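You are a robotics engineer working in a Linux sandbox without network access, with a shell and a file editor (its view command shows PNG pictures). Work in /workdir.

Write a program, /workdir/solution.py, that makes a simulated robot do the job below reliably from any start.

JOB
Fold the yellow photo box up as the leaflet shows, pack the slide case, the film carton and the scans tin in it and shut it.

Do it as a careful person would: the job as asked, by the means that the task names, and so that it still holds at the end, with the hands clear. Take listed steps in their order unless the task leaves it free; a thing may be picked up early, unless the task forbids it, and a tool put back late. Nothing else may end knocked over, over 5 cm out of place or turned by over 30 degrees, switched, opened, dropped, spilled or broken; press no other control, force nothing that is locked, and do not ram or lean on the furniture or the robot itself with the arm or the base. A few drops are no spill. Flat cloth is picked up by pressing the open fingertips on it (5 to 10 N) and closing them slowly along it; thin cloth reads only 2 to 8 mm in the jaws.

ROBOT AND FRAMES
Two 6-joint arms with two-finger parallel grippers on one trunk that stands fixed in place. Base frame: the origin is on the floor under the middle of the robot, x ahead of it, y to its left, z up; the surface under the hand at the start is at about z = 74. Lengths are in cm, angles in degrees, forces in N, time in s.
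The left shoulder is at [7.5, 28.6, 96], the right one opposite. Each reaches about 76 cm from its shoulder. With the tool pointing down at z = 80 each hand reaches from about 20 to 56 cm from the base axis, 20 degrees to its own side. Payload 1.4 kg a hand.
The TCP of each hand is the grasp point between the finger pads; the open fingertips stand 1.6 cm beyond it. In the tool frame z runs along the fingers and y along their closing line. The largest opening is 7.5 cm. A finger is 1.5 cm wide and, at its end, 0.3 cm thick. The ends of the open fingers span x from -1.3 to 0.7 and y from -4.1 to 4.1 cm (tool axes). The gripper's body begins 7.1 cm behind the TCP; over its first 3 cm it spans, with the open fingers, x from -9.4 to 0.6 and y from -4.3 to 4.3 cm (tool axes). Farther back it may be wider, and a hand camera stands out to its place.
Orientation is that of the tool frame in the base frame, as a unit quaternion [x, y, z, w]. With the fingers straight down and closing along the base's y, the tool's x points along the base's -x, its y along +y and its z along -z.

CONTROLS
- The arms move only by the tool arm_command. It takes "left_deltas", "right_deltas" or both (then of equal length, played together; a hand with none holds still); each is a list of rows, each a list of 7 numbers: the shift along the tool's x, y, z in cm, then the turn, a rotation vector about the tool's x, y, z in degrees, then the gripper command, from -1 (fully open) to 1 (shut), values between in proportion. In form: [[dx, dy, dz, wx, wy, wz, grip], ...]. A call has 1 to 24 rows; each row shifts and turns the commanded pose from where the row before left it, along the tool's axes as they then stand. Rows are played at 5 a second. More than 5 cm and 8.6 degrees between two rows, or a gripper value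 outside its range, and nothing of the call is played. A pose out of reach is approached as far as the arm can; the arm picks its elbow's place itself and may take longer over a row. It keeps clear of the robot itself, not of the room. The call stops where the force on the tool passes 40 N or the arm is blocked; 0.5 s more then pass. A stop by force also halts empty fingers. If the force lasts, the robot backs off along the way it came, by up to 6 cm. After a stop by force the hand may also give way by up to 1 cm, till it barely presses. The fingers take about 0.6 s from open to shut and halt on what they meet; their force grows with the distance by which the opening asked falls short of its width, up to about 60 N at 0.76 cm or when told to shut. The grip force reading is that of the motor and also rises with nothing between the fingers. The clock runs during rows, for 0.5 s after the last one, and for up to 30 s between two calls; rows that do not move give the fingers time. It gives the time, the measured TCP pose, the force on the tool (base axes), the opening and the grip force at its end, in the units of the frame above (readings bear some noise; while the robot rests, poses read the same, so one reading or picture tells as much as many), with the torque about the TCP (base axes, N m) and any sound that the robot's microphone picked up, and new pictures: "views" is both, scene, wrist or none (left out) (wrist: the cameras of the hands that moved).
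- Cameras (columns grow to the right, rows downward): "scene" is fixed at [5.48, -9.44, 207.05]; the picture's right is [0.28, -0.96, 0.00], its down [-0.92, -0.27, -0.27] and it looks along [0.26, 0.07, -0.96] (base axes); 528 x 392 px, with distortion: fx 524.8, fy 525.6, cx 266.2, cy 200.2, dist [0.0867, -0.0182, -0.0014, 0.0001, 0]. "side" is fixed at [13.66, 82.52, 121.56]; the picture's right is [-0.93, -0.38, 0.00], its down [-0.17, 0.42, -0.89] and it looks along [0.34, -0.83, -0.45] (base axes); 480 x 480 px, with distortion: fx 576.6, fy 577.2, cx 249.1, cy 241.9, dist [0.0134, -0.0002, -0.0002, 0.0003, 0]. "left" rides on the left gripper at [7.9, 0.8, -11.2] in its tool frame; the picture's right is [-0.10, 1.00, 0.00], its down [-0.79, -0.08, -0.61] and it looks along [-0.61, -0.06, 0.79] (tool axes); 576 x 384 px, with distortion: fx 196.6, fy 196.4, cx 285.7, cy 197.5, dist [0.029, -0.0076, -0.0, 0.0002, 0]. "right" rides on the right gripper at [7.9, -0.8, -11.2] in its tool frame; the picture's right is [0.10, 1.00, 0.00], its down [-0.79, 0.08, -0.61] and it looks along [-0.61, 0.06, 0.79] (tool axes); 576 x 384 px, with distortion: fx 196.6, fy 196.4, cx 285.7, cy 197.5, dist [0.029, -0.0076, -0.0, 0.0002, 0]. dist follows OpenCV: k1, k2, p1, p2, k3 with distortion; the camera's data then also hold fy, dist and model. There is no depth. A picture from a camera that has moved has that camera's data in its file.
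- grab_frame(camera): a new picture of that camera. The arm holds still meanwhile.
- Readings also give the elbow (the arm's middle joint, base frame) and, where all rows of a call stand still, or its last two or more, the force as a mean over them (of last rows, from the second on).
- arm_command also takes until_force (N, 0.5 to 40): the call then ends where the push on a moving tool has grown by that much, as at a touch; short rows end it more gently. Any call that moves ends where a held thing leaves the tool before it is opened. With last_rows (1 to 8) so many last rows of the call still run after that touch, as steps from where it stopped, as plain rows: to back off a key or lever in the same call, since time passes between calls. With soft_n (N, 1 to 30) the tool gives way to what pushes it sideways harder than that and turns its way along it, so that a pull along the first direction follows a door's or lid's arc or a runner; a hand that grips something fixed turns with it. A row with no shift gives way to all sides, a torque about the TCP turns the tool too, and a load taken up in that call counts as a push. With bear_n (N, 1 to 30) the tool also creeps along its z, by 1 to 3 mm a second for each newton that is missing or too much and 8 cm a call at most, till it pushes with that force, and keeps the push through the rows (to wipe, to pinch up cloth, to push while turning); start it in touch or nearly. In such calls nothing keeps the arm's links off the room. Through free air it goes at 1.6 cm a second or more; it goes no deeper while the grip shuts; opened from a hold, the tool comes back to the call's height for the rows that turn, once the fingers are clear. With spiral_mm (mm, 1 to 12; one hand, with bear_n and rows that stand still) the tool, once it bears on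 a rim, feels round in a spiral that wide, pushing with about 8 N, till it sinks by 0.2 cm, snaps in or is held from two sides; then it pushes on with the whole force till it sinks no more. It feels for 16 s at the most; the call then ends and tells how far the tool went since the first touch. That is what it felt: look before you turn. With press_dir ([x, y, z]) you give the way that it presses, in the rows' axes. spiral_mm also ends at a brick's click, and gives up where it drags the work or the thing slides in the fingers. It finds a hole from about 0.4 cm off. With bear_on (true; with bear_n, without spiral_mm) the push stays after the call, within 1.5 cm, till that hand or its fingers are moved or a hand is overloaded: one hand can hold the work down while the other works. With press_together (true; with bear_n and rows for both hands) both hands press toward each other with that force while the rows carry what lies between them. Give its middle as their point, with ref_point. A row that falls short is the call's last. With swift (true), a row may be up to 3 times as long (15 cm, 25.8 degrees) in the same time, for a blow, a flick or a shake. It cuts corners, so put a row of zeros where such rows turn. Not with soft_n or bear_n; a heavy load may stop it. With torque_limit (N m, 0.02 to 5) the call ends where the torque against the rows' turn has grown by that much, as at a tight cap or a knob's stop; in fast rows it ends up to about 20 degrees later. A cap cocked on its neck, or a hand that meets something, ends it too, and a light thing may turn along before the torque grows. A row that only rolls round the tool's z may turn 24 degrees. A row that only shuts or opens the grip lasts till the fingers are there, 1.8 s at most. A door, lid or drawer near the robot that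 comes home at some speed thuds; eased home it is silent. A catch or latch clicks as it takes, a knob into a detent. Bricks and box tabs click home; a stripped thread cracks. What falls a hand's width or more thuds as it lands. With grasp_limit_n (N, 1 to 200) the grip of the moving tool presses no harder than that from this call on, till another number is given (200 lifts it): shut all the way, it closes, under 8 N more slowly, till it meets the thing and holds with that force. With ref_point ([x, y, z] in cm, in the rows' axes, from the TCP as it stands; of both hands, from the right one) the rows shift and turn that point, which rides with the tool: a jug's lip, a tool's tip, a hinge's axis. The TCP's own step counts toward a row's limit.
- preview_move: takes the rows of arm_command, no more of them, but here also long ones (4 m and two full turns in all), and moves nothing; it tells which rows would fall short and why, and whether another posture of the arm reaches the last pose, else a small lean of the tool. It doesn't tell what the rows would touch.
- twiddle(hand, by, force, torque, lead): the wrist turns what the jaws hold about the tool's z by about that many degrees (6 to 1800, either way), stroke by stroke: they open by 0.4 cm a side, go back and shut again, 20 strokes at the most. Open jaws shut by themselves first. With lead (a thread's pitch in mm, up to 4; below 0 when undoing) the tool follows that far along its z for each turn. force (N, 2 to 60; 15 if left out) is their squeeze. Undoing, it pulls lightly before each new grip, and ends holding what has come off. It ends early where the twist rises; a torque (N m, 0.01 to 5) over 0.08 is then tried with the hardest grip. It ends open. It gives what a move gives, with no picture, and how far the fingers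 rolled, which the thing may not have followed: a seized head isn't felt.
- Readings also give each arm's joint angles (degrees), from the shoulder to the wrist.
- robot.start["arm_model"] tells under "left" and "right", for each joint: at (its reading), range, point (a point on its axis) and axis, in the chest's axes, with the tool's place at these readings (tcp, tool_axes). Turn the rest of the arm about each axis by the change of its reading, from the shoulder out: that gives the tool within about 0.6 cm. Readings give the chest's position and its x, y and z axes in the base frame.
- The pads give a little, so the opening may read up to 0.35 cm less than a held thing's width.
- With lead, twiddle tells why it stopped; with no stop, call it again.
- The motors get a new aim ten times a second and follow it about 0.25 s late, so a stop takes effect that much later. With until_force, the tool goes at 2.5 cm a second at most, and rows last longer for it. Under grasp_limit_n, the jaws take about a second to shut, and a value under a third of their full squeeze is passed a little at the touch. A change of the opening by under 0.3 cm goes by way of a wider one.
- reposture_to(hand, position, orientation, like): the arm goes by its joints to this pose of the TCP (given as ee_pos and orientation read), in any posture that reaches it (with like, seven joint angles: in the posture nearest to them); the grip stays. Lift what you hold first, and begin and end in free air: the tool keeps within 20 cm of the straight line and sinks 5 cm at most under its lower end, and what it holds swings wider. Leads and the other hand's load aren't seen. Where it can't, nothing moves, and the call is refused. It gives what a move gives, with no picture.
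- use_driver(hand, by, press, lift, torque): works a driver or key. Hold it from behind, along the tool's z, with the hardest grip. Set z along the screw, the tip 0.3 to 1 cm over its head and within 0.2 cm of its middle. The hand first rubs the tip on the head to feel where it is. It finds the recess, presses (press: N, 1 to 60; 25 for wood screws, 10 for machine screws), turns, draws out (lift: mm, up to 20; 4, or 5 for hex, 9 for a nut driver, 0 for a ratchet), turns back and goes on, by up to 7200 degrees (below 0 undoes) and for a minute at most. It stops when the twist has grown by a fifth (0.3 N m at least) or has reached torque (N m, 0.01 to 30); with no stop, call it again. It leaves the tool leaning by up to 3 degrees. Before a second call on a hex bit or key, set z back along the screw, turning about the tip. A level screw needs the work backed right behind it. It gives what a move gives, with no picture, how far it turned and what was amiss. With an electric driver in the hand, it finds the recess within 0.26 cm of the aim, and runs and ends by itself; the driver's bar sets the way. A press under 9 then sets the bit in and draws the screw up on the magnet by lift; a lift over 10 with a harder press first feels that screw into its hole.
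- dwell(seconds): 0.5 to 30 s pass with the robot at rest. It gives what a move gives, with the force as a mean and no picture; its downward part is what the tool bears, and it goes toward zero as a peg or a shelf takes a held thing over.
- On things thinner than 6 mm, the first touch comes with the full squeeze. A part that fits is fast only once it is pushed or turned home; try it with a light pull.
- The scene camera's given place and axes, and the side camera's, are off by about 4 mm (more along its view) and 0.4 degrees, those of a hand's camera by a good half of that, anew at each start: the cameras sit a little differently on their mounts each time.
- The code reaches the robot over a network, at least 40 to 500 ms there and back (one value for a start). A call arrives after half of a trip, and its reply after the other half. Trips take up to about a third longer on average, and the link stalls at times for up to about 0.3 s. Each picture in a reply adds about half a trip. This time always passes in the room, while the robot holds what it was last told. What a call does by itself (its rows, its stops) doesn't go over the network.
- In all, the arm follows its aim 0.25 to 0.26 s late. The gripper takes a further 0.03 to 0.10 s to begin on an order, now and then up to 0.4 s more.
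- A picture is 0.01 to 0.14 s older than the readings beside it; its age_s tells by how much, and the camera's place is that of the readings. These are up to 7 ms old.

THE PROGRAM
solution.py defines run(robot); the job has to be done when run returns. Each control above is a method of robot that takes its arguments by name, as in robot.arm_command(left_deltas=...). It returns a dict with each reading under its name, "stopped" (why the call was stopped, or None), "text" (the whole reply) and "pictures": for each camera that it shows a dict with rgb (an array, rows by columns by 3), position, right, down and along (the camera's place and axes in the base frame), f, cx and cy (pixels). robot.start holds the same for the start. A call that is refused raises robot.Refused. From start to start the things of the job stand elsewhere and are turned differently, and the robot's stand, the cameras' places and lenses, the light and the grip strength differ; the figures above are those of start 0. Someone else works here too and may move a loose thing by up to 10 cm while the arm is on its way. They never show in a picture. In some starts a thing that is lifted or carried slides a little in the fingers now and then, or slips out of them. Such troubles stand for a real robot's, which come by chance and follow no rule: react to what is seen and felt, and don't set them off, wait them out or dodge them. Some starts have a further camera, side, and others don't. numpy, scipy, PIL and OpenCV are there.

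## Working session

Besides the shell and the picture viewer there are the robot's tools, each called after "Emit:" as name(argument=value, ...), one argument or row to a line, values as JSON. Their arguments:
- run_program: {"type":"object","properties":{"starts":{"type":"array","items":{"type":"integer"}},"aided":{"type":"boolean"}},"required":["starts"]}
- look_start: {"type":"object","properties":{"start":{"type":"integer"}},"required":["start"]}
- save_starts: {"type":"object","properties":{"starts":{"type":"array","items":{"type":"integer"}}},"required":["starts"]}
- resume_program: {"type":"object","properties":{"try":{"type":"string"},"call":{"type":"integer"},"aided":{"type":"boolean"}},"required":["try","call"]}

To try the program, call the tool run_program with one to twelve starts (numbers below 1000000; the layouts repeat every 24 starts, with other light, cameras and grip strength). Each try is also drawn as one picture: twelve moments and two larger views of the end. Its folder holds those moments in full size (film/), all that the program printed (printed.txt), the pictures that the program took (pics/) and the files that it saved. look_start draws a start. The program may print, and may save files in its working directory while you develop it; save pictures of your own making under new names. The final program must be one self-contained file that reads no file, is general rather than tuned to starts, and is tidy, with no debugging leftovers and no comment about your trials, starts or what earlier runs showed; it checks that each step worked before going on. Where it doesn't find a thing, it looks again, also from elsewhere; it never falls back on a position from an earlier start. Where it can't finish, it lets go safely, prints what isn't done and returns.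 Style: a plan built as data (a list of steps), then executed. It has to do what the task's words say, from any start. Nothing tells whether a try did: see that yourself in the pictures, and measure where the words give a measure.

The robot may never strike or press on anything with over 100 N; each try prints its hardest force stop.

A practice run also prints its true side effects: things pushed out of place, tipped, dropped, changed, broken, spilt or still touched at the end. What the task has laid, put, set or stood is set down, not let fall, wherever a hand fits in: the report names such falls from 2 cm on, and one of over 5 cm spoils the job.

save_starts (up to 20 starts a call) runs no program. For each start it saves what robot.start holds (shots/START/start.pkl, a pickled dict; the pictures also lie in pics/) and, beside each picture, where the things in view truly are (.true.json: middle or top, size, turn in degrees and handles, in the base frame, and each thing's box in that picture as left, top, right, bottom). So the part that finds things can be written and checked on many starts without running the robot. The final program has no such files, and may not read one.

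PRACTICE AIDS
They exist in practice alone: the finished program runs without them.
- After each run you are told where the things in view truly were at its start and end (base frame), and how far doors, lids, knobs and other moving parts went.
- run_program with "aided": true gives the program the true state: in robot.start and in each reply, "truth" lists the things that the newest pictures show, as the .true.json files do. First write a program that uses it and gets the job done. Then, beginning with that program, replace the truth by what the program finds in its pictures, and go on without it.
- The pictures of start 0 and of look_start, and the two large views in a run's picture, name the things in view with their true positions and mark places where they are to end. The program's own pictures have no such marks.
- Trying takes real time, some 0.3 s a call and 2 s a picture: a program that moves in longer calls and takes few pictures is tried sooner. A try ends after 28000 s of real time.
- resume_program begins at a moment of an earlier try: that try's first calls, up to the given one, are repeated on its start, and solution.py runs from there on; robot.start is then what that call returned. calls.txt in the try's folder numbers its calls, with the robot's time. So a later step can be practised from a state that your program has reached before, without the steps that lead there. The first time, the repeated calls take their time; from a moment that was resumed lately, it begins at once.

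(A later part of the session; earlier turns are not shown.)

```bash
cd /workdir && cat src/a_geom.py src/b_arm.py src/c_box.py
```

```text
"""Folds the yellow photo box as its leaflet shows, packs three things in it and shuts it.

Lengths are in cm, angles in degrees.  The box frame has its origin on the table under the
middle of the base, -y toward the front wall and +y toward the lid.  A pose is a pair (p, R).
"""
import cv2
import numpy as np
from scipy.ndimage import map_coordinates
from scipy.spatial import cKDTree
from scipy.spatial.distance import cdist
from scipy.spatial.transform import Rotation

# ---------------------------------------------------------------- geometry
X, Y, Z = np.eye(3)


def sind(a):
    return np.sin(np.radians(a))


def cosd(a):
    return np.cos(np.radians(a))


def norm(v):
    return np.linalg.norm(v, axis=-1)


def unit(v):
    return v / np.maximum(norm(v), 1e-9)[..., None]


def turn(axis, angle=1.0):
    """Rotation matrices for the rotation vectors axis * angle (any number of them)."""
    v = np.radians(np.asarray(axis, float) * np.asarray(angle, float)[..., None])
    return Rotation.from_rotvec(v.reshape(-1, 3)).as_matrix().reshape(v.shape + (3,))


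def rotvec(R):
    return Rotation.from_matrix(R.reshape(-1, 3, 3)).as_rotvec(degrees=True).reshape(R.shape[:-1])


def apply(R, v):
    return np.einsum('...ij,...j->...i', R, v)


def transposed(R):
    return np.swapaxes(R, -1, -2)


def heading(v):
    return np.degrees(np.arctan2(v[..., 1], v[..., 0]))


def segment_gap(a, b, c, d):
    """Distance between the segments a-b and c-d."""
    u, v, w = b - a, d - c, a - c
    uu, vv, uv, uw, vw = (np.einsum('...i,...i', m, n) for m, n in ((u, u), (v, v), (u, v), (u, w), (v, w)))
    s = np.clip((uv * vw - vv * uw) / (uu * vv - uv * uv + 1e-9), 0, 1)
    t = np.clip((uv * s + vw) / (vv + 1e-9), 0, 1)
    s = np.clip((uv * t - uw) / (uu + 1e-9), 0, 1)
    return norm(w + s[..., None] * u - t[..., None] * v)


# ---------------------------------------------------------------- the arms
HANDS = {'left': 1, 'right': -1}
OTHER = {'left': 'right', 'right': 'left'}
JOINT_RANGE = np.array([[-148, 173], [-88, 118], [2, 175], [-88, 88], [2, 178], [-118, 118.0]])
STIFFNESS = np.array([200, 380, 290, 14, 11, 9.0])      # N m per radian
TCP = np.array([4.4, 0, 16.63])                         # from the wrist, tool axes
TIP = 1.6                                               # fingertips beyond the TCP
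OPEN = 7.5
UPPER_ARM, FOREARM, WRIST = 26.4, np.array([-6, 0, 24.5]), 7.4


def chain(hand, q):
    """Points, axes and link frames of the six joints."""
    s = HANDS[hand]
    p = np.broadcast_to(np.array([6, 30.0 * s, 96]), q.shape[:-1] + (3,))
    R = np.eye(3)
    points, axes, frames = [], [], []
    links = ((-s * Z, 2 * X), (Y, UPPER_ARM * Z), (Y, FOREARM), (Y, WRIST * Z), (-s * X, 0 * X), (-s * Z, TCP))
    for i, (axis, link) in enumerate(links):
        R = R @ turn(axis, q[..., i] - 90 * (i == 4))
        points.append(p)
        axes.append(R @ axis)
        frames.append(R)
        p = p + R @ link
    return np.stack(points + [p], -2), np.stack(axes, -2), frames


def tool_pose(hand, q):
    points, _, frames = chain(hand, q)
    return points[..., 6, :], frames[5]


def joints_for(hand, p, R):
    """Joint angles for tool poses, and how many degrees they keep from the limits."""
    s = HANDS[hand]
    wrist = p - R @ TCP - [6, 30 * s, 96]
    yaw = heading(wrist)
    M = turn(Z, -yaw) @ R
    pitch = np.degrees(np.arctan2(M[..., 0, 2], M[..., 2, 2])) % 360
    r = norm(wrist[..., :2]) - 2 - WRIST * sind(pitch)
    z = wrist[..., 2] - WRIST * cosd(pitch)
    fore = norm(FOREARM)
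    k = (r * r + z * z - UPPER_ARM ** 2 - fore ** 2) / (2 * UPPER_ARM * fore)
    bend = np.degrees(np.arccos(np.clip(k, -1, 1)))
    shoulder = np.degrees(np.arctan2(r, z) - np.arctan2(fore * sind(bend), UPPER_ARM + fore * cosd(bend)))
    elbow = bend + np.degrees(np.arctan2(-FOREARM[0], FOREARM[2]))
    q = np.stack([-s * yaw, shoulder, elbow, pitch - shoulder - elbow,
                  90 + s * np.degrees(np.arcsin(np.clip(M[..., 1, 2], -1, 1))),
                  -s * np.degrees(np.arctan2(M[..., 1, 0], M[..., 1, 1]))], -1)
    margin = np.minimum(q - JOINT_RANGE[:, 0], JOINT_RANGE[:, 1] - q).min(-1)
    return q, np.minimum(margin, bend - 12 - 100 * np.maximum(k - 1, 0))


def spheres_along(rods, spacing):
    """Rows of (link, x, y, z, radius) that fill the given rods."""
    return np.array([[link, *centre, radius] for link, a, b, radius in rods
                     for centre in np.linspace(a, b, int(norm(np.subtract(a, b)) / spacing) + 2)])


# Links: 0 forearm, 1 wrist, 2 gripper body and camera.
ARM_SHAPE = spheres_along([
    (0, (-3, 0, -22), (0, 0, -2), 3.7), (0, (0.6, -1.8, 0.7), (0.6, 1.8, 0.7), 3.2),
    (1, (-7.5, 0, 0.8), (-3, 0, 0.4), 2.8), (1, (-7.3, 0, -2.3), (1.4, 0, -2.9), 2.8),
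    (2, (-4.4, 0, -18.1), (-4.4, 0, -12), 2.9), (2, (-8.6, -3.9, -8.5), (-8.6, 3.9, -8.5), 1.1),
    (2, (-0.6, -4.0, -8.0), (-0.6, 4.0, -8.0), 1.1), (2, (-5.9, -3.7, -8.4), (-3.3, -3.7, -8.4), 1.1),
    (2, (-5.9, 3.7, -8.4), (-3.3, 3.7, -8.4), 1.1), (2, (2, 0, -12.2), (6, 0, -12.2), 0.9),
    (2, (8.6, -0.5, -12.1), (8.6, 0.5, -12.1), 1.7)], 3.0)
# One finger, from its pad's face outward.
FINGER_SHAPE = spheres_along([
    (2, (0.2, 0.25, 1.3), (0.4, 2.3, -6.4), 0.3), (2, (-0.6, 0.25, 1.2), (-9.3, 2.3, -6.2), 0.3),
    (2, (-2.5, 0.3, -0.5), (-9.2, 0.3, -6.2), 0.3), (2, (0.4, 0.3, -1), (0.4, 0.3, -6.4), 0.3)], 2.2)
RADII = np.r_[ARM_SHAPE[:, 4], FINGER_SHAPE[:, 4], FINGER_SHAPE[:, 4]]


def arm_spheres(hand, q, gap):
    """Centres of the spheres that stand for the arm; RADII gives their sizes."""
    points, _, frames = chain(hand, q)
    parts = []
    for link, (point, frame) in enumerate(((3, 2), (4, 3), (6, 5))):
        parts.append(points[..., point, None, :] + ARM_SHAPE[ARM_SHAPE[:, 0] == link, 1:4] @ transposed(frames[frame]))
    finger = FINGER_SHAPE[:, 1:4] + np.asarray(gap)[..., None, None] / 2 * Y
    for mirror in (1, -1):
        parts.append(points[..., 6, None, :] + (finger * [1, mirror, 1]) @ transposed(frames[5]))
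    return np.concatenate(parts, -2)


def trunk_gap(spheres):
    """Clearance between an arm and the robot's own cross beam."""
    out = np.stack([spheres[..., 0] - 16.2, abs(spheres[..., 1]) - 43.7, abs(spheres[..., 2] - 82.7) - 3.7], -1)
    return (norm(np.maximum(out, 0)) + np.minimum(out.max(-1), 0) - RADII).min(-1)


def arms_gap(many, other):
    """Clearance of each arm posture in many from all the postures in other."""
    a, b = many.reshape(-1, 3).astype(np.float32), other.reshape(-1, 3).astype(np.float32)
    radii = np.tile(RADII, len(b) // len(RADII)).astype(np.float32)
    gaps = np.concatenate([(cdist(part, b) - radii).min(1) for part in np.array_split(a, len(a) // 4000 + 1)])
    return (gaps.reshape(many.shape[:-1]) - RADII).min(-1)


# ---------------------------------------------------------------- the blank
CARD = 0.27


class Panel:
    """A convex piece of the flat blank, hinged to its parent."""

    def __init__(self, parent, hinge, out, corners):
        self.parent = parent
        self.hinge = np.array([*hinge, CARD / 2])
        self.out = np.array([*out, 0.0])
        self.axis = np.cross(self.out, Z)
        corners = np.array([[x, y, CARD / 2] for x, y in corners])
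        if np.cross(corners[1] - corners[0], corners[2] - corners[1])[2] < 0:
            corners = corners[::-1]
        self.corners = corners
        self.width = ((corners - self.hinge) @ self.out).max()
        edges = np.roll(corners, -1, 0) - corners
        self.normals = unit(np.cross(edges, Z))
        rim = [(c + e * t, n) for c, e, n in zip(corners, edges, self.normals)
               for t in (np.arange(int(norm(e) / 0.4) + 1) + 0.5) / (int(norm(e) / 0.4) + 1)]
        self.rim, self.rim_normals = map(np.array, zip(*rim))
        grid = np.stack(np.meshgrid(np.arange(-13.65, 14, 0.7), np.arange(-18.9, 32, 0.7), CARD / 2), -1).reshape(-1, 3)
        self.face = grid[self.outside(grid) < -0.1]

    def outside(self, points):
        return (points @ self.normals.T - (self.corners * self.normals).sum(1)).max(-1)


def make_panels():
    def strip(y0, w0, y1, w1):
        return [(-w0, y0), (w0, y0), (w1, y1), (-w1, y1)]

    panels = {
        'base': Panel(None, (0, 0), (0, 1), strip(-7.65, 8.65, 7.65, 8.65)),
        'front wall': Panel('base', (0, -7.65), (0, -1), strip(-7.65, 8.78, -12.97, 8.78)),
        'wall top': Panel('front wall', (0, -12.97), (0, -1), strip(-12.97, 8.4, -13.64, 8.4)),
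        'inner wall': Panel('wall top', (0, -13.64), (0, -1), strip(-13.64, 8.4, -18.73, 8.13)),
        'back wall': Panel('base', (0, 7.65), (0, 1), strip(7.65, 8.6, 12.95, 8.6)),
        'lid': Panel('back wall', (0, 12.95), (0, 1), strip(12.95, 8.25, 27.2, 8.25)),
        'flap': Panel('lid', (0, 27.2), (0, 1), strip(27.2, 7.75, 31.75, 6.55))}
    wing = [(8.2, 13.5), (9.2, 13.8), (10.2, 14.6), (11.3, 16.1), (12.7, 18.65), (12.7, 24.9), (8.2, 26.6)]
    ear = [(9.0, 7.33), (13.8, 7.33), (13.8, 11.3), (12.75, 13.28), (9.0, 13.28)]
    for side, s in (('left', -1), ('right', 1)):
        panels[side + ' side'] = Panel('base', (8.65 * s, 0), (s, 0),
                                       [(8.65 * s, -7.33), (13.97 * s, -7.33), (13.97 * s, 7.33), (8.65 * s, 7.33)])
        panels[side + ' wing'] = Panel('lid', (8.2 * s, 21.7), (s, 0), [(x * s, y) for x, y in wing])
        for end, e in (('front', -1), ('back', 1)):
            panels[f'{side} {end} ear'] = Panel(side + ' side', (11.3 * s, 7.33 * e), (0, e),
                                                [(x * s, y * e) for x, y in ear])
    return panels


PANELS = make_panels()


def family(name):
    """A panel and all that hang on it."""
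    return [name] + [kin for child, panel in PANELS.items() if panel.parent == name for kin in family(child)]


def panel_poses(angles):
    """For each panel the pose that takes its points on the flat blank into the box frame."""
    poses = {'base': (np.zeros(3), np.eye(3))}
    for name, panel in PANELS.items():
        if panel.parent:
            p, R = poses[panel.parent]
            fold = turn(panel.axis, angles.get(name, 0.0))
            poses[name] = (p + R @ (panel.hinge - fold @ panel.hinge), R @ fold)
    return poses


def card_points(poses, part, names=PANELS):
    return np.vstack([poses[n][0] + getattr(PANELS[n], part) @ poses[n][1].T for n in names])


def card_depth(poses, eye, rays, skip=()):
    """How far along each ray from the eye (box frame) the nearest card lies."""
    depth = np.full(len(rays), np.inf)
    for name, (p, R) in poses.items():
        if name not in skip:
            origin, way = (eye - p) @ R, rays @ R
            t = (CARD / 2 - origin[2]) / np.where(abs(way[:, 2]) < 1e-9, 1e-9, way[:, 2])
            hit = (t > 0) & (PANELS[name].outside(origin + t[:, None] * way) < 0.02)
            depth = np.where(hit, np.minimum(depth, t), depth)
    return depth
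```

```bash
cd /workdir && cat src/e_arms.py src/f_plan.py
```

```text
# ---------------------------------------------------------------- moving
JOINT_LAG = np.array([0.05, 0.2, 0.15, 0.7, 0.7, 1.2])   # how far friction holds a joint back


class Failed(Exception):
    """A step did not work out."""


class Arms:
    """Moves the hands to true poses, allowing for the soft joints."""

    def __init__(self, robot, belief):
        self.robot, self.belief, self.reading = robot, belief, robot.start
        self.aim = {hand: self.read(hand) for hand in HANDS}
        self.opening = {hand: min(self.gap(hand), OPEN) for hand in HANDS}
        self.goal = {hand: self.joints(hand) for hand in HANDS}
        self.trim = {hand: np.zeros(6) for hand in HANDS}

    def read(self, hand):
        return (np.array(self.reading[hand + '_ee_pos'], float),
                Rotation.from_quat(self.reading[hand + '_orientation']).as_matrix())

    def joints(self, hand):
        return joints_for(hand, *self.read(hand))[0]

    def pose(self, hand):
        return self.belief.true_pose(hand, self.joints(hand))

    def gap(self, hand):
        return self.reading[hand + '_finger_gap']

    def force(self, hand):
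        return np.array(self.reading[hand + '_contact_force'], float)

    def spheres(self, hand):
        return arm_spheres(hand, joints_for(hand, *self.pose(hand))[0], self.gap(hand))

    def grip_value(self, gap):
        return float(np.clip(1 - 2 * gap / OPEN, -1, 1))

    def send(self, hand, rows, **options):
        """Plays rows; gives the reason if they were stopped."""
        for i in range(0, len(rows), 24):
            self.reading = self.robot.arm_command(**{hand + '_deltas': rows[i:i + 24]}, **options)
            if self.reading['stopped'] or 'out of reach' in self.reading['text']:
                self.aim[hand], self.goal[hand] = self.read(hand), self.joints(hand)
                return self.reading['stopped'] or 'out of reach'
        return None

    def follow(self, hand, ps, Rs, gaps=None, pushes=None, points=None, speed=8.0, spin=35.0, rest=0, **options):
        """Moves through true poses, leaning into the given pushes (N) at the given points."""
        ps, Rs, rows = np.reshape(ps, (-1, 3)), np.reshape(Rs, (-1, 3, 3)), []
        gaps = np.broadcast_to(self.opening[hand] if gaps is None else gaps, len(ps))
        for i, goal in enumerate(self.belief.reading_for(hand, ps, Rs)):
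            q = goal + self.trim[hand] + JOINT_LAG * np.tanh((goal - self.goal[hand]) / 0.7)
            if pushes is not None:
                pivots, axes, _ = chain(hand, goal)
                lever = np.reshape(points, (-1, 3))[i] - ps[i] + pivots[6] - pivots[:6]
                q = q + np.degrees((np.cross(lever / 100, np.reshape(pushes, (-1, 3))[i]) * axes).sum(1) / STIFFNESS)
            (p0, R0), (p1, R1) = self.aim[hand], tool_pose(hand, np.clip(q, JOINT_RANGE[:, 0] + 0.5, JOINT_RANGE[:, 1] - 0.5))
            w = rotvec(R0.T @ R1)
            count = int(max(norm(p1 - p0) / speed, norm(w) / spin, abs(gaps[i] - self.opening[hand]) / 10) * 5) + 1
            for k in range(count):
                gap = self.opening[hand] + (gaps[i] - self.opening[hand]) * (k + 1) / count
                rows.append([*((p1 - p0) @ R0 @ turn(w, k / count) / count).tolist(), *(w / count).tolist(), self.grip_value(gap)])
            self.aim[hand], self.goal[hand], self.opening[hand] = (p1, R1), goal, float(gaps[i])
        return self.send(hand, rows + [[0.0] * 6 + rows[-1][6:]] * rest, **options)

    def grip(self, hand, gap, rows=1, **options):
        self.opening[hand] = gap
        return self.send(hand, [[0.0] * 6 + [self.grip_value(gap)]] * rows, **options)

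    def shift(self, hand, way, gap=None, speed=10.0, **options):
        """Shifts the aim by a vector, whatever the hand touches."""
        count = int(norm(way) / speed * 5) + 1
        self.opening[hand] = self.opening[hand] if gap is None else gap
        p, R = self.aim[hand]
        self.aim[hand] = p + way, R
        self.goal[hand] = self.goal[hand] + joints_for(hand, p + way, R)[0] - joints_for(hand, p, R)[0]
        return self.send(hand, [[*(way @ R / count).tolist(), 0.0, 0.0, 0.0, self.grip_value(self.opening[hand])]] * count, **options)

    def settle(self, hand, p, R, gap=None, within=0.2):
        """Goes to a pose in free air and corrects what the joints fall short by."""
        self.follow(hand, p, R, gap, rest=1)
        for _ in range(2):
            if norm(self.pose(hand)[0] - p) < within:
                break
            miss = self.goal[hand] - self.joints(hand)
            q = joints_for(hand, *self.aim[hand])[0] + miss
            self.trim[hand], kept = q - self.goal[hand], self.trim[hand]
            self.follow(hand, p, R, rest=1)
            self.trim[hand] = kept

    def swing(self, hand, q):
        """Goes by the joints to the posture q."""
        p, R = tool_pose(hand, q)
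        try:
            self.reading = self.robot.reposture_to(hand=hand, position=p.tolist(),
                                                   orientation=Rotation.from_matrix(R).as_quat().tolist())
        except self.robot.Refused:
            if self.follow(hand, *self.belief.true_pose(hand, np.linspace(self.joints(hand), q, 9)[1:]), speed=15):
                raise Failed(f'the {hand} arm cannot get there')
            return
        self.aim[hand], self.goal[hand] = (p, R), q

    def wait(self, seconds):
        self.reading = self.robot.dwell(seconds=seconds)

    def bear(self, hand, newtons):
        """Presses straight down, and goes on pressing while the other hand works."""
        down = (-Z @ self.aim[hand][1]).tolist()
        stopped = self.grip(hand, self.opening[hand], rows=7, bear_n=newtons, press_dir=down, bear_on=True)
        self.aim[hand], self.goal[hand] = self.read(hand), self.joints(hand)
        return stopped


# ---------------------------------------------------------------- choosing how to stand the hands
DOWN = np.diag([-1.0, 1.0, -1.0])
INNER, MIDDLE, OUTER = -1, 0, 1
LEANS = np.arange(-36, 37, 9)
PARK = {hand: joints_for(hand, np.array([25, 43.0 * s, 97]), DOWN)[0] for hand, s in HANDS.items()}


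def grid(*axes):
    return np.stack(np.meshgrid(*axes, indexing='ij'), -1).reshape(-1, len(axes)).astype(float)


class Stroke:
    """Turns ways about a hinge into tool poses.

    A way is (along, out, up, roll, gap, finger): the place of the inner or outer fingertip, or of
    the point between them, from the hinge; how far the wrist leans in over the hinge; the opening.
    A stance is (shift along the hinge, lean along it, extra roll, turn of the tool about its own z).
    """

    def __init__(self, origin, out, hand=None, stance=None):
        self.origin, self.hand, self.stance = np.array([*origin[:2], 0.0]), hand, stance
        self.axes = np.column_stack([np.cross(out, Z), out, Z])

    def poses(self, box, ways, stance=None):
        """Tool positions, orientations and the fingertip's places in the room."""
        shift, lean, roll, twist = np.moveaxis((self.stance if stance is None else stance)[..., None], -2, 0)
        ways = np.atleast_2d(ways)
        axes = box[1] @ self.axes
        R = axes @ turn(X, ways[:, 3] + roll) @ turn(Y, lean) @ DOWN
        tips = box[0] + box[1] @ self.origin + (ways[:, :3] + shift[..., None] * X) @ axes.T
        p = tips - apply(R, TIP * Z + (ways[:, 4] * ways[:, 5] / 2)[:, None] * Y)
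        return p, R @ turn(Z, twist), tips

    def way_of(self, box, pose, gap, finger):
        """The way that the tool is at."""
        axes, R = box[1] @ self.axes, pose[1] @ turn(Z, -self.stance[3])
        tip = (pose[0] + R @ [0, gap * finger / 2, TIP] - box[0] - box[1] @ self.origin) @ axes - self.stance[0] * X
        closing = R[:, 1] @ axes
        return np.array([*tip, heading(closing[1:]) - self.stance[2], gap, finger])


class Room:
    """What the arms have to keep clear of."""

    def __init__(self, points):
        self.tree = cKDTree(points)

    def gap(self, spheres):
        near = self.tree.query(spheres, distance_upper_bound=9)[0]
        body = slice(0, len(ARM_SHAPE))
        above = (spheres[..., body, 2] - RADII[body] - TABLE).min(-1)
        return np.minimum(np.minimum((near - RADII).min(-1), above), np.minimum(trunk_gap(spheres) - 0.7, 5))


def posture_costs(hand, p, R, gaps, room):
    """Joints, spheres and a cost for each of several ways through the same number of poses."""
    q, margin = joints_for(hand, p, R)
    margin = margin.min(1)
    cost, spheres = np.full(len(q), np.inf), np.zeros(q.shape[:2] + (len(RADII), 3))
    fit = margin > 7
    if fit.any():
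        spheres[fit] = arm_spheres(hand, q[fit], gaps)
        clear = room.gap(spheres[fit]).min(1)
        cost[fit] = np.where(clear > 0.5, (np.maximum(16 - margin[fit], 0) / 5) ** 2 + np.maximum(2 - clear, 0) ** 2, np.inf)
    return spheres, cost


def hold_options(hand, box, spots, room):
    """Poses in which the shut fingertips press on one of the spots (x, y, cost), the cheapest first."""
    tilts = np.vstack([[0, 0], grid([14, 26, 36], np.arange(0, 360, 45))])
    options = grid(np.arange(len(spots)), np.arange(len(tilts)), np.arange(0, 360, 30)).astype(int)
    spot, (tilt, way) = spots[options[:, 0]], tilts[options[:, 1]].T
    R = turn(np.c_[cosd(way), sind(way), 0 * way], tilt) @ turn(Z, options[:, 2]) @ DOWN
    tips = box[0] + np.c_[spot[:, :2], np.full(len(spot), CARD)] @ box[1].T
    p = tips - R @ (TIP * Z)
    slant = np.degrees(np.arccos(unit(R @ (TCP + TIP * Z)) @ -Z))
    usable = (joints_for(hand, p, R)[1] > 7) & (slant < 38)
    p, R = p[usable], R[usable]
    spheres, cost = posture_costs(hand, p[:, None], R[:, None], 0.0, room)
    cost += (spot[:, 2] + (slant / 22) ** 2 + (tilt / 35) ** 2)[usable]
    order = np.argsort(cost)[:np.isfinite(cost).sum()]
    return cost[order], p[order], R[order], spheres[order, 0]


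def choose(p, R, gaps, costs, room, holds=None, hands=HANDS):
    """Picks a hand and one of several ways through poses; holds gives the other hand's options to hold the card.

    Gives (cost, hand, which way, the working arm's spheres, holding pose).
    """
    best = (np.inf, None, None, None, None)
    for hand in hands:
        spheres, cost = posture_costs(hand, p, R, gaps, room)
        cost += costs
        options = None
        for i in np.argsort(cost)[:14]:
            if cost[i] >= best[0]:
                break
            if holds is None:
                best = (cost[i], hand, i, spheres[i], None)
                break
            options = options or holds(OTHER[hand])
            way_in = joints_for(hand, p[i, 0] + 3 * Z, R[i, 0])[0] - np.outer([9, 20, 34], np.eye(6)[0])
            swept = np.vstack([spheres[i, ::2], arm_spheres(hand, way_in, gaps[0])])
            for first in range(0, min(len(options[0]), 900), 150):
                if cost[i] + options[0][first] >= best[0]:
                    break
                part = slice(first, first + 150)
                clear = arms_gap(options[3][part], swept)
                total = cost[i] + options[0][part] + np.where(clear > 2, np.maximum(4 - clear, 0) ** 2 / 2, np.inf)
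                j = total.argmin()
                if total[j] < best[0]:
                    best = (total[j], hand, i, spheres[i], (options[1][first + j], options[2][first + j]))
    return best


# ---------------------------------------------------------------- the ways of the fingers
def polar(radius, angle, outside=0.0):
    """(out, up) of a point on a panel folded to this angle, or so far outside its middle plane."""
    return np.array([radius * cosd(angle) + outside * sind(angle), CARD / 2 + radius * sind(angle) - outside * cosd(angle)])


def pinch_ways(width, angle, roll):
    """The inner fingertip bears on the card inside the crease; the outer pad takes the panel's edge up.

    Gives the ways from the open set-down to the full roll, and the panel's angle at the end.
    """
    foot = np.clip(width * cosd(angle) + 0.8 - OPEN, max(-0.8 - angle / 13, -3.2), -0.8)
    level = min(angle / 6 - 4, 0)
    rolls = np.linspace(level, roll, 5)
    rise = (width * sind(angle - level) + foot * sind(level) - foot * sind(rolls)) / width
    ahead = np.interp(np.degrees(np.arcsin(np.clip(rise, -1, 1))), [0, 32, 50], [0, 32, 90])
    gaps = np.r_[min(width * cosd(angle) + 1.2 - foot, OPEN), width * cosd(ahead) - foot * cosd(rolls)]
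    return np.array([[0, foot, CARD, r, gap, INNER] for r, gap in zip([level, *rolls], gaps)]), roll + ahead[-1]


def sprung_back(angle):
    """Where a crease comes to rest after it was folded this far."""
    return max(0.58 * angle - 8, 0.4 * angle)


def ear_ways(side, end):
    """The shut fingertips take the ear round by its far end, nearly onto the side wall, and let it back."""
    path = [(4.9, 1.0, 1.5, -24), (4.8, 2.8, 1.5, -24), (4.0, 3.9, 1.6, -20), (2.2, 4.3, 1.8, -14), (0.3, 4.3, 1.8, -8),
            (-1.7, 3.8, 1.9, -8), (-3.2, 2.4, 2.1, -8), (-3.6, 0.6, 2.3, -8), (-2.8, 3.0, 2.4, -8), (0.4, 4.2, 3.0, -8), (1.4, 4.2, 7, -8)]
    outside = polar(5.2, side)[0] + 2.0
    return np.array([[end * 12.2, outside, height, -24, 0, MIDDLE] for height in (7.5, 1.5)] +
                    [[end * (7.33 + beyond), *polar(height, side, -inward), roll, 0, MIDDLE] for beyond, inward, height, roll in path])


def upright_ways(end, twist):
    """The shut fingertips nudge a side wall upright from outside."""
    touch = 0.6 * abs(cosd(twist)) + max(2.6 * sind(twist), 0.6 * abs(sind(twist))) - 0.6
    return np.array([[end * 3.5, touch + out, up, -8, 0, MIDDLE] for out, up in ((3, 8), (3, 3.9), (0, 3.9), (2, 4.2), (2, 8))])


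FRONT_WAYS = np.array([
    [0, 12.6, 6.0, -42, 0, INNER], [0, 12.6, 0.8, -42, 0, INNER], [0, 10.8, 0.9, -42, 0, INNER],
    [0, 9.0, 1.7, -42, 0, INNER], [0, 7.5, 3.4, -42, 0, INNER], [0, 5.6, 5.7, -36, 0, INNER],
    [0, 3.0, 7.3, -30, 0, INNER], [0, 0.5, 7.9, -24, 4.5, INNER], [0, -2.0, 7.5, -18, 4.5, INNER],
    [0, -3.2, 5.9, -10, 4.5, INNER], [0, -3.2, 4.2, -4, 3.9, INNER], [0, -2.3, 2.9, 0, 2.8, INNER],
    [0, -1.5, 1.6, 0, 1.8, INNER], [0, -0.3, 8.0, 0, 4, MIDDLE]])



WALL, LID = PANELS['back wall'].width, PANELS['lid'].width


def flap_ways(flap):
    """The jaws take the upright flap and lift the lid and the back wall by it."""
    ways = []
    for angle, roll, height in ((0, 0, 7.5), (0, 0, 2.2), (12, 7, 2.2), (25, 16, 2.2), (38, 26, 2.2), (24, 12, 2.2), (20, 5, 7)):
        ways.append([0, *(polar(WALL + LID, angle) + polar(height, flap + roll) - polar(0, 0)), roll, 3.5, MIDDLE])
    return np.array(ways)


def back_ways(start):
    """The shut fingertips get behind the lid's far end and take it, with the back wall, upright."""
    ways = []
    for angle in np.r_[start, np.linspace(start, 92, 6)]:
        roll = np.interp(angle, [45, 92], [-42, -14])
        lying = min(75 + roll + 30, 90)
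        ways.append([0, *(polar(WALL + LID, angle, 0.3) - 2.2 * np.array([cosd(max(lying, angle)), sind(max(lying, angle))])), roll, 0, MIDDLE])
    ways = np.array(ways)
    ways[0, 1] += 2.5
    ways[2:, 1] -= 0.5
    return np.vstack([ways[0] + [0, 0, 5, 0, 0, 0], ways])


def lid_ways():
    """The shut fingertips take the lid from upright down onto the box."""
    return np.array([[0, *(polar(12, 90 + angle, 0.4) + [0, WALL]), np.interp(angle, [0, 60], [-14, 0]), 0, MIDDLE]
                     for angle in (15, 30, 45, 55, 65, 72, 78, 84, 90)])
```

```bash
cd /workdir && cat src/g_job.py; cat dev/aid.py dev/x2.py mk.sh lg.sh dry.py
```

```text
# ---------------------------------------------------------------- the job
class Job:
    def __init__(self, robot):
        self.robot = robot
        self.belief = Belief(robot.start)
        self.arms = Arms(robot, self.belief)
        self.leaflet, self.things, self.holding = None, {}, None

    # ----- looking
    def view(self, name):
        view = View(name, self.robot.grab_frame(camera=name)['pictures'][name], self.belief.mounts[name])
        self.belief.expect((name, 'play'), 0)
        view.eye, view.axes = self.belief.camera(view)
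        for hand in HANDS:
            view.hide(self.arms.spheres(hand), RADII + (0.6 if hand == name else 1.5))
            if hand != name:
                pivots = chain(hand, self.arms.joints(hand))[0]
                view.hide(np.vstack([np.linspace(pivots[i], pivots[i + 1], 7) for i in (1, 2)]), np.full(14, 6.5))
        return view

    def look(self, name, *hinges):
        """Brings the estimate of the box up to date from one camera; the named hinges may be anywhere."""
        view = self.view(name)
        if not self.belief.fit(view, hinges):
            place, _ = find_box([view], self.belief.angles(), self.belief['box'], (12.5, 12.5, 32))
            self.belief.expect('box', place, [1.2, 1.2, 4])
            if not self.belief.fit(view, hinges):
                raise Failed('the box is not where it was')
        return view

    def room(self, skip=()):
        p, R = self.belief.box()
        poses = panel_poses(self.belief.angles())
        names = [name for name in PANELS if name == 'base' or name not in skip]
        card = np.vstack([card_points(poses, part, names) for part in ('face', 'rim')])
        leaflet = leaflet_face(np.linspace(-22, 22, 30)[:, None], np.linspace(0, 1.03, 20)) - X
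        points = [p + card[card[:, 2] > 0.9] @ R.T, leaflet @ turn(Z, self.leaflet[2]).T + [*self.leaflet[:2], TABLE]]
        return Room(np.vstack(points + [thing.points() for thing in self.things.values()]))

    # ----- getting about
    def travel(self, hand, q):
        """Takes the arm to a posture, by a detour where the straight way is not clear."""
        room, other, start = self.room(), self.arms.spheres(OTHER[hand]), self.arms.joints(hand)

        def raised(joints, height):
            p, R = tool_pose(hand, joints)
            return joints_for(hand, p + height * Z, R)[0]

        def clearance(route):
            ways = np.vstack([np.linspace(a, b, 12) for a, b in zip(route, route[1:])])
            spheres = arm_spheres(hand, joints_for(hand, *self.belief.true_pose(hand, ways))[0], self.arms.gap(hand))
            gaps = np.minimum(np.minimum(room.gap(spheres), arms_gap(spheres, other) - 1), spheres[..., 2].min(1) - TABLE - 1)
            return (gaps - np.minimum(np.interp(np.arange(len(gaps)), [0, 4, len(gaps) - 5, len(gaps) - 1],
                                                [gaps[0] - 0.3, 2, 2, gaps[-1] - 0.3]), 2)).min()

        ups = [(raised(start, height), raised(q, height)) for height in (5, 10)]
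        detours = [[]] + [way for a, b in ups for way in ([(a + b) / 2], [a], [b], [a, b])] + [[PARK[hand]], [ups[0][0], PARK[hand], ups[0][1]]]
        routes = [[start, *detour, q] for detour in detours if all(joints_for(hand, *tool_pose(hand, v))[1] > 1 for v in detour)]
        for posture in max(routes, key=lambda route: min(clearance(route), 0) - 0.01 * len(route))[1:]:
            self.arms.swing(hand, posture)

    def go(self, hand, p, R):
        self.belief.expect((hand, 'play'), 0)
        self.travel(hand, self.belief.reading_for(hand, p, R))

    def park(self, hand):
        if abs(self.arms.joints(hand) - PARK[hand]).max() > 5:
            self.travel(hand, PARK[hand])

    def make_way(self, hand, spheres):
        """Parks the hand if it is near where the other arm is going to be."""
        if arms_gap(self.arms.spheres(hand), spheres) < 6:
            self.park(hand)

    def hold(self, hand, p, R):
        """Pins the card to the table with the shut fingertips."""
        self.make_way(OTHER[hand], arm_spheres(hand, joints_for(hand, p + np.outer([0, 7], Z), R)[0], 0.0))
        self.arms.grip(hand, 0.0, grasp_limit_n=20)
        self.go(hand, p + 7 * Z, R)
        self.arms.follow(hand, [p + Z, p], [R, R], speed=12)
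        self.holding = hand
        if self.arms.bear(hand, 17):
            raise Failed('could not hold the card down')

    def let_go(self):
        if self.holding:
            hand, self.holding = self.holding, None
            self.arms.shift(hand, 9 * Z, speed=15)

    def take_stance(self, stroke, ways, stances, skip, spots=None):
        """Plans a stroke, sets the other hand on one of the spots and brings the working hand over its start."""
        box, room = self.belief.box(), self.room(skip)
        task = *stroke.poses(box, ways, stances)[:2], ways[:, 4], ((stances[:, :3] / [5, 22, 14]) ** 2).sum(1), room
        cost, hold = np.inf, None
        if self.holding and spots is not None and cKDTree(spots[:, :2]).query(self.tip(self.holding)[:2])[0] < 2.5:
            held = np.zeros(1), [None], [None], self.arms.spheres(self.holding)[None]
            cost, hand, i, spheres, _ = choose(*task, lambda hand: held, [OTHER[self.holding]])
        if cost > 3:
            self.let_go()
            holds = None if spots is None else lambda hand: hold_options(hand, box, spots, self.room())
            cost, hand, i, spheres, hold = choose(*task, holds)
        if hand is None:
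            raise Failed('out of reach')
        stroke.hand, stroke.stance = hand, stances[i]
        if hold:
            self.hold(OTHER[hand], *hold)
        elif not self.holding:
            self.make_way(OTHER[hand], spheres)
        p, R, _ = stroke.poses(self.belief.box(), ways[0])
        self.go(hand, p[0], R[0])
        self.arms.grip(hand, ways[0, 4], rows=3, grasp_limit_n=30)
        self.look(hand)

    def tip(self, hand):
        """The point between the fingertips, in the box frame."""
        (p, R), box = self.arms.pose(hand), self.belief.box()
        return (p + R @ (TIP * Z) - box[0]) @ box[1]

    def trace(self, stroke, ways, pushes=None, gaps=None, **options):
        """Takes the fingers through ways; pushes are (along, out, up) in N."""
        box, ways = self.belief.box(), np.atleast_2d(ways)
        p, R, tips = stroke.poses(box, ways)
        if pushes is not None:
            pushes = np.broadcast_to(pushes, tips.shape) @ (box[1] @ stroke.axes).T
        return self.arms.follow(stroke.hand, p, R, ways[:, 4] if gaps is None else gaps, pushes, tips, **options)

    def approach(self, stroke, way):
        p, R, _ = stroke.poses(self.belief.box(), way)
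        self.arms.settle(stroke.hand, p[0], R[0], way[4])

    def way(self, stroke, finger):
        return stroke.way_of(self.belief.box(), self.arms.pose(stroke.hand), self.arms.gap(stroke.hand), finger)

    # ----- folding
    def fold(self, name, enough, beyond=0.8):
        """Folds a flat panel up with one hand, pinch by pinch, until it rests at the angle that is enough."""
        panel = PANELS[name]
        stroke = Stroke(panel.hinge, panel.out)
        first, last = pinch_ways(panel.width, 0, 45)[0], pinch_ways(panel.width, min(enough, 50), 45)[0]
        ways = np.vstack([first[0] + [0, 0, 7, 0, 0, 0], first[[0, 3, 5]], last[[0, 3, 5]]])
        self.take_stance(stroke, ways, grid([-1.5, 0, 1.5], LEANS, [0], [0, 180]), family(name))
        for _ in range(8):
            if self.belief[name][0] > enough:
                return self.trace(stroke, self.way(stroke, INNER) + [0, 0, 6, 0, 0, 0])
            self.pinch(stroke, name, beyond)
        raise Failed(f'the {name} does not stay up')

    def pinch(self, stroke, name, beyond):
        """Takes a panel as far over as one pinch and one roll of the hand will, and looks where it stays."""
        angle = self.belief[name][0]
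        ways, reached = pinch_ways(PANELS[name].width, angle, 45 if angle > 4 else 28)
        self.trace(stroke, ways[0] + [0, 0, 1, 0, 0, 0])
        self.trace(stroke, ways[0], [0, 0, -10], speed=3, rest=1)
        shut = max(-ways[0, 1] * cosd(45) - beyond, 0.5)
        ways[:, 2] = self.way(stroke, INNER)[2]
        self.trace(stroke, ways[1], [0, 0, -19], gaps=shut, rest=3, grasp_limit_n=14 if angle < 4 else 10)
        ways[:, :2] = self.way(stroke, INNER)[:2]
        self.trace(stroke, ways[2:], [0, 0, -20], gaps=shut, spin=22, rest=3 if angle > 18 else 0)
        way = self.way(stroke, INNER)
        if way[4] < -way[1] * cosd(45) - 0.15 and way[1] < -2.4:
            self.arms.wait(12)
        way[4] = OPEN
        self.trace(stroke, [way, [0, way[1], 1.2, 25, OPEN, INNER], [0, way[1], 2.5, 0, OPEN, INNER]], rest=1)
        self.belief.loosen('box', [0.6, 0.6, 2])
        self.belief.expect(name, max(sprung_back(reached), angle), 8)
        self.look(stroke.hand, name)

    def tuck(self, name):
        """Turns an ear in, nearly onto its side wall, so that it springs back to a right angle."""
        side = PANELS[name].parent
        stroke, end = Stroke(PANELS[side].hinge, PANELS[side].out), PANELS[name].out @ PANELS[side].axis
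        spots = np.c_[grid([-4.5, 0, 4.5], [2, 5, 10]), np.tile([0, 0, 0.8], 3)] * [1, -PANELS[name].out[1], 1]
        stances = grid([0], [-14, 0, 14], [-4, 2, 12], 90 - 90 * end + np.arange(-45, 46, 15))
        stances = stances[(stances[:, 2] < 5) | (sind(stances[:, 3]) < 0)]
        for _ in range(3):
            self.take_stance(stroke, ear_ways(self.belief[side][0], end), stances, [name, side], spots)
            ways = ear_ways(self.belief[side][0], end)
            self.trace(stroke, ways[:2])
            self.trace(stroke, ways[2:10], speed=7, rest=1)
            self.trace(stroke, ways[10:], rest=1)
            self.belief.loosen('box', [0.5, 0.5, 2])
            self.belief.expect(side, 72, 6)
            self.belief.expect(name, 85, 8)
            self.look(stroke.hand, name)
            if self.belief[name][0] > 68:
                break
        else:
            raise Failed(f'the {name} does not stay in')
        if 'front' in name:
            self.trace(stroke, upright_ways(end, stroke.stance[3]))
            self.belief.expect(side, 84, 3)

    def carry(self, place):
        """Takes the box by a raised side wall and slides it to a place (x, y, yaw)."""
        self.let_go()
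        places = np.linspace(self.belief['box'], place, 5)
        boxes = [(np.array([x, y, TABLE]), turn(Z, yaw)) for x, y, yaw in places]
        stances, options = grid([-4, 0, 4], LEANS, [-15, -5, 5], [0, 180]), []
        for side in ('left side', 'right side'):
            if self.belief[side][0] > 45:
                stroke = Stroke(PANELS[side].hinge, PANELS[side].out)
                middle = polar(3.0, self.belief[side][0])
                ways = np.array([[0, middle[0], height, 0, 4.5, MIDDLE] for height in (7.5, middle[1])])
                poses = [stroke.poses(boxes[0], ways, stances)] + [stroke.poses(box, ways[1], stances) for box in boxes[1:]]
                p, R = (np.concatenate([pose[k] for pose in poses], 1) for k in (0, 1))
                costs = (((stances[:, :3] + [0, 0, 5]) / [5, 22, 14]) ** 2).sum(1)
                options.append((*choose(p, R, np.full(p.shape[1], 4.5), costs, self.room(PANELS)), stroke, ways))
        cost, hand, i, spheres, _, stroke, ways = min(options, key=lambda option: option[0])
        if hand is None:
            raise Failed('the box cannot be moved')
        stroke.hand, stroke.stance = hand, stances[i]
        self.make_way(OTHER[hand], spheres)
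        p, R, _ = stroke.poses(self.belief.box(), ways[0])
        self.go(hand, p[0], R[0])
        self.arms.grip(hand, 4.5, rows=3)
        self.look(hand)
        self.trace(stroke, ways[1])
        self.arms.grip(hand, 0.0, rows=4, grasp_limit_n=12)
        p, R = zip(*(stroke.poses(box, ways[1])[:2] for box in boxes[1:]))
        self.arms.follow(hand, np.array(p), np.array(R), speed=10, spin=25, rest=1)
        self.belief.expect('box', place, [0.8, 0.8, 3])
        self.trace(stroke, ways[::-1], rest=1)
        self.look(hand)

    def roll_front(self):
        """Raises the front wall, rolls its top and the inner wall over the ears and presses the tabs home."""
        wall = PANELS['front wall']
        stroke = Stroke(wall.hinge, wall.out)
        spots = np.c_[grid([-4.5, 0, 4.5], [2, 5]), [0.6, 0.8, 0, 0.2, 0.6, 0.8]]
        skip = ['front wall', 'wall top', 'inner wall', 'left front ear', 'right front ear']
        self.take_stance(stroke, FRONT_WAYS, grid([-1.5, 0, 1.5], LEANS, [-8, 0, 8], [0, 180]), skip, spots)
        self.approach(stroke, FRONT_WAYS[1])
        for way in FRONT_WAYS[2:-1]:
            self.trace(stroke, way, speed=4)
        self.arms.grip(stroke.hand, 0.0, rows=5, grasp_limit_n=30)
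        self.arms.grip(stroke.hand, 4.0, rows=2)
        self.trace(stroke, FRONT_WAYS[-1])
        self.let_go()
        self.belief.loosen('box', [0.4, 0.4, 1.5])
        for name in skip + ['left side', 'right side']:
            self.belief.expect(name, 90, 3)


    def raise_back(self):
        """Lifts the lid by its flap, then pushes it and the back wall upright."""
        wall = PANELS['back wall']
        stroke, skip = Stroke(wall.hinge, wall.out), family('back wall')
        spots = np.c_[grid([-3, 0, 3], [-3, -1, 1]), np.tile([0, 0.1, 0.2], 3)]
        self.take_stance(stroke, flap_ways(self.belief['flap'][0]), grid([-3, 0, 3], LEANS, [-8, 0], [0, 180]), skip, spots)
        ways = flap_ways(self.belief['flap'][0])
        self.trace(stroke, ways[1])
        self.arms.grip(stroke.hand, 0.0, rows=4, grasp_limit_n=10)
        self.trace(stroke, ways[2:5], gaps=0.0)
        self.trace(stroke, ways[5], gaps=0.0)
        self.trace(stroke, ways[5:], rest=1)
        self.belief.expect('back wall', 14, 6)
        self.look(stroke.hand, 'back wall')
        self.take_stance(stroke, back_ways(self.belief['back wall'][0]), grid([-3, 0, 3], LEANS, [-8, 0, 8], [0, 180]), skip, spots)
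        ways = back_ways(self.belief['back wall'][0])
        for part in (ways[1:3], ways[3:5], ways[5:]):
            self.trace(stroke, part)
        self.arms.wait(8)
        self.trace(stroke, [ways[-2], ways[-3], ways[-3] + [0, 5, 1, 0, 0, 0]])
        self.belief.expect('back wall', 55, 6)
        self.look(stroke.hand, 'back wall')
        self.let_go()

    def shut(self):
        wall = PANELS['back wall']
        stroke, skip = Stroke(wall.hinge, wall.out), family('back wall')
        spots = np.array([[0, -8.6, 0]])
        ways = np.vstack([back_ways(self.belief['back wall'][0])[1:], lid_ways()])
        self.take_stance(stroke, ways, grid([-1.5, 0, 1.5], LEANS, [-8, 0, 8], [0, 180]), skip, spots)
        self.trace(stroke, ways[:7])
        for way in ways[7:]:
            self.trace(stroke, way)
        self.arms.wait(12)
        self.trace(stroke, ways[-1] + [0, 0, 3, 0, 0, 0])
        self.trace(stroke, ways[-1] + [0, 0, 12, 0, 0, 0])
        self.let_go()

class DevThing:
    def __init__(s,t): s.t=t
    def points(s):
        t=s.t; return grid(*[np.linspace(-v/2,v/2,5) for v in t['size']])@turn(Z,t['yaw']).T+t['centre']
def devjob(robot):
    tap=Tap(robot); 
    if STATE is not None:
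        import base64,zlib
        st=pickle.loads(zlib.decompress(base64.b64decode(STATE))); tap.n=st['n']; tap.T={**st['T'],**tap.T}
        job=Job.__new__(Job); job.__dict__.update(st['job']); job.robot=tap; job.belief=Belief.__new__(Belief); job.belief.__dict__.update(st['belief'])
        job.arms=Arms.__new__(Arms); job.arms.__dict__.update(st['arms'],robot=tap,belief=job.belief,reading=tap.start if 'left_ee_pos' in tap.start else tap.dwell(seconds=.5)); job.things={}
        for n,t in st['things'].items():
            K=DevThing if 't' in t else Thing; job.things[n]=K.__new__(K); job.things[n].__dict__.update(t)
    else: job=Job(tap)
    job.stroke=None
    def hook(name,k,r):
        B=job.belief; txt=''
        if 'left_ee_pos' in r:
            h=k.get('hand') or ('left' if 'left_deltas' in k else 'right' if 'right_deltas' in k else job.stroke.hand if job.stroke else 'left'); p,R=B.box()
            q=joints_for(h,np.array(r[h+'_ee_pos']),Rotation.from_quat(r[h+'_orientation']).as_matrix())[0]; P,Q=B.true_pose(h,q); g=r[h+'_finger_gap']; F=np.array(r[h+'_contact_force'])@R; s=job.stroke
            if name=='reposture_to' and not r['stopped']: return
            if s is not None and s.hand==h: a=s.way_of((p,R),(P,Q),g,-1); b=s.way_of((p,R),(P,Q),g,1); txt=f'a{a[0]:.1f} I{f1(a[1:3])} O{f1(b[1:3])} r{a[3]:.0f} F{f1(F@s.axes)}'
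            else: txt=f2((P+Q@[0,0,TIP]-p)@R)+' F'+f1(F)
            txt=h[0]+' '+txt+f' g{g:.1f}'+(f" {r[h+'_grip_force']:.0f}N" if r[h+'_grip_force']>2 else '')
            extra=[l for l in r['text'].split('\n') if not l.startswith(('left_','right_','time_s','chest','left joints','right joints','stops so far')) and 'as much as was asked' not in l]
            if extra and ('bear_n' not in k or r['stopped']): txt+=' !'+' | '.join(extra)[:200]
            log(tap.n,txt,tap.changes())
    tap.hook=hook
    return tap,job
PLAN=[]
def _wrap():
    ts,lk,ft=Job.take_stance,Job.look,Belief.fit
    def take_stance(s,stroke,*a,**k):
        s.stroke=stroke
        try: return ts(s,stroke,*a,**k)
        finally: log('  plan',*PLAN,stroke.hand,stroke.stance,s.holding and f1(s.tip(s.holding))); PLAN.clear()
    ch=choose
    def choose2(*a,**k):
        t=_time.time(); r=ch(*a,**k); PLAN.append('%.1f/%.1fs'%(r[0],_time.time()-t)); return r
    globals()['choose']=choose2
    def look(s,name,*hs):
        B=s.belief; pickle.dump((B.__dict__,hs,{h:(s.arms.joints(h),s.arms.gap(h)) for h in HANDS},name),open(f'prior_{s.robot.n+1}.pkl','wb')); b0=B['box'].copy(); a0=B.angles(); v=lk(s,name,*hs); T=s.robot.T; a=B.angles()
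        log(s.robot.n,'look',name,'moved',f1(B['box']-b0),'play',f1(B[name,'play']),sum(v[0] for v in B.seen.values()),*[f"{SHORT[n]}:{a0[n]:.0f}>{a[n]:.0f}({T[n]['now']:.0f})" for n in a if n in T and (abs(a[n]-T[n]['now'])>2.5 or abs(a[n]-a0[n])>2)],s.robot.changes())
        pickle.dump((B.x,B.cov,T),open(f'belief_{s.robot.n}.pkl','wb'))
        if AID:
            for n in a:
                if n in T: B.expect(n,T[n]['now'],1)
        return v
    Job.take_stance,Job.look=take_stance,look
_wrap(); AID=True
def dump(job,tag):
    st=dict(belief=job.belief.__dict__,arms={k:v for k,v in job.arms.__dict__.items() if k not in('robot','belief','reading')},job={k:v for k,v in job.__dict__.items() if k not in('robot','belief','arms','things','stroke','ex')},things={n:t.__dict__ for n,t in job.things.items()},T=job.robot.T,n=job.robot.n)
    open(f'state_{job.robot.n}_{tag.replace(" ","_")}.pkl','wb').write(pickle.dumps(st)); job.robot.save()
def devsurvey(job):
    tap=job.robot
    for h in HANDS: job.arms.swing(h,PARK[h])
    v=job.view('scene'); place,sc=find_box([v],job.belief.angles(),(40,10,0),(22,30,56)); job.belief.expect('box',place,[1,1,2]); job.look('scene'); job.leaflet,s2=find_leaflet([v]); log('box',job.belief['box'],sc,'leaflet',job.leaflet,s2)
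    job.things={n:DevThing(tap.T[n]) for n in ('slide case','film carton','scans tin') if n in tap.T}
def devrun(job,steps):
    import traceback
    tap=job.robot
    try:
        for st in steps:
            log('==',*st,'t=',job.arms.reading['time_s']); getattr(job,st[0])(*st[1:]); job.stroke=None
            if AID:
                for n in HINGES:
                    if n in tap.T: job.belief.expect(n,tap.T[n]['now'],3)
            dump(job,'_'.join(map(str,st)))
    except Exception: log(traceback.format_exc()[-900:])
    finally: tap.save()
STATE=None
def run(robot):
    tap,job=devjob(robot); devsurvey(job)
    devrun(job,[('fold','left side',80),('fold','right side',80),('carry',(38,8,0)),('fold','inner wall',14),('tuck','left back ear'),('tuck','right back ear'),('tuck','left front ear'),('tuck','right front ear'),('roll_front',),
      ('fold','left wing',86,1.5),('fold','right wing',86,1.5),('fold','flap',86,1.5),('raise_back',),('shut',)])
#!/bin/bash
# mk.sh experiment.py [RUN CALL]  (RUN CALL: embed the state saved at that call, for resume_program)
cat src/[a-g]_*.py dev/tap.py dev/aid.py > solution.py
if [ -n "$2" ]; then python3 -c "
import glob,base64,zlib
f=glob.glob('runs/$2*/state_$3_*.pkl')[0]; print('STATE=%r'%base64.b64encode(zlib.compress(open(f,'rb').read())))" >> solution.py; fi
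cat $1 >> solution.py
#!/bin/bash
d=$(ls -d runs/*|tail -1); cat $d/log.txt | cut -c1-${W:-260}; tail -n ${P:-4} $d/printed.txt
# kinematic dry run of solution.py: dry.py START (pictures are the start's, fits are skipped)
import sys,os,runpy,copy
from tr import *
src=open('solution.py').read(); i=int(sys.argv[1]); st=L(i); st['truth']=list(truth(i).values()); TR=truth(i)
os.makedirs('/tmp/dry',exist_ok=True); os.chdir('/tmp/dry'); exec(src)
class Mock:
    Refused=RuntimeError
    def __init__(s): s.start=st; s.s={k:v for k,v in st.items()}; s.s['text']=''; s.s['stopped']=None
    def out(s): return dict(s.s)
    def arm_command(s,left_deltas=None,right_deltas=None,**k):
        for h,rows in (('left',left_deltas),('right',right_deltas)):
            if not rows: continue
            assert len(rows)<=24
            p=np.array(s.s[h+'_ee_pos']);R=Rotation.from_quat(s.s[h+'_orientation']).as_matrix()
            for r in rows:
                assert norm(np.array(r[:3]))<=5 and norm(np.array(r[3:6]))<=8.6 and abs(r[6])<=1 and all(type(v)==float for v in r),r
                p=p+R@r[:3];R=R@turn(r[3:6])
            s.reposture_to(h,p,Rotation.from_matrix(R).as_quat()); s.s[h+'_finger_gap']=max((1-r[6])*3.75,5 if k.get('grasp_limit_n')==14 else 0); s.s['time_s']+=.5+.2*len(rows)
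        return s.out()
    def reposture_to(s,hand,position,orientation):
        s.s[hand+'_ee_pos']=list(position); s.s[hand+'_orientation']=list(orientation); return s.out()
    def grab_frame(s,camera): return s.out()
    def dwell(s,seconds): return s.out()
def fit(s,v,h=()): s.seen={}; return 1
Belief.fit=fit; AID=False; Job.look=lambda s,n,*h:[s.belief.expect(k,s.belief[k][0]+(15 if s.belief[k][0]>60 and 'back w' not in k and 'ear' not in k else 0)) for k in h]; dump=lambda *a:0
try: run(Mock()); print('dry ok'); os.system('grep -E "plan|==|Error|Failed" log.txt | cut -c1-100 | tail -%s'%(sys.argv[2] if len(sys.argv)>2 else 2))
except Exception as e:
    import traceback; print(open('log.txt').read()[-300:]); print(''.join(traceback.format_exc().splitlines(True)[-12:]))
```

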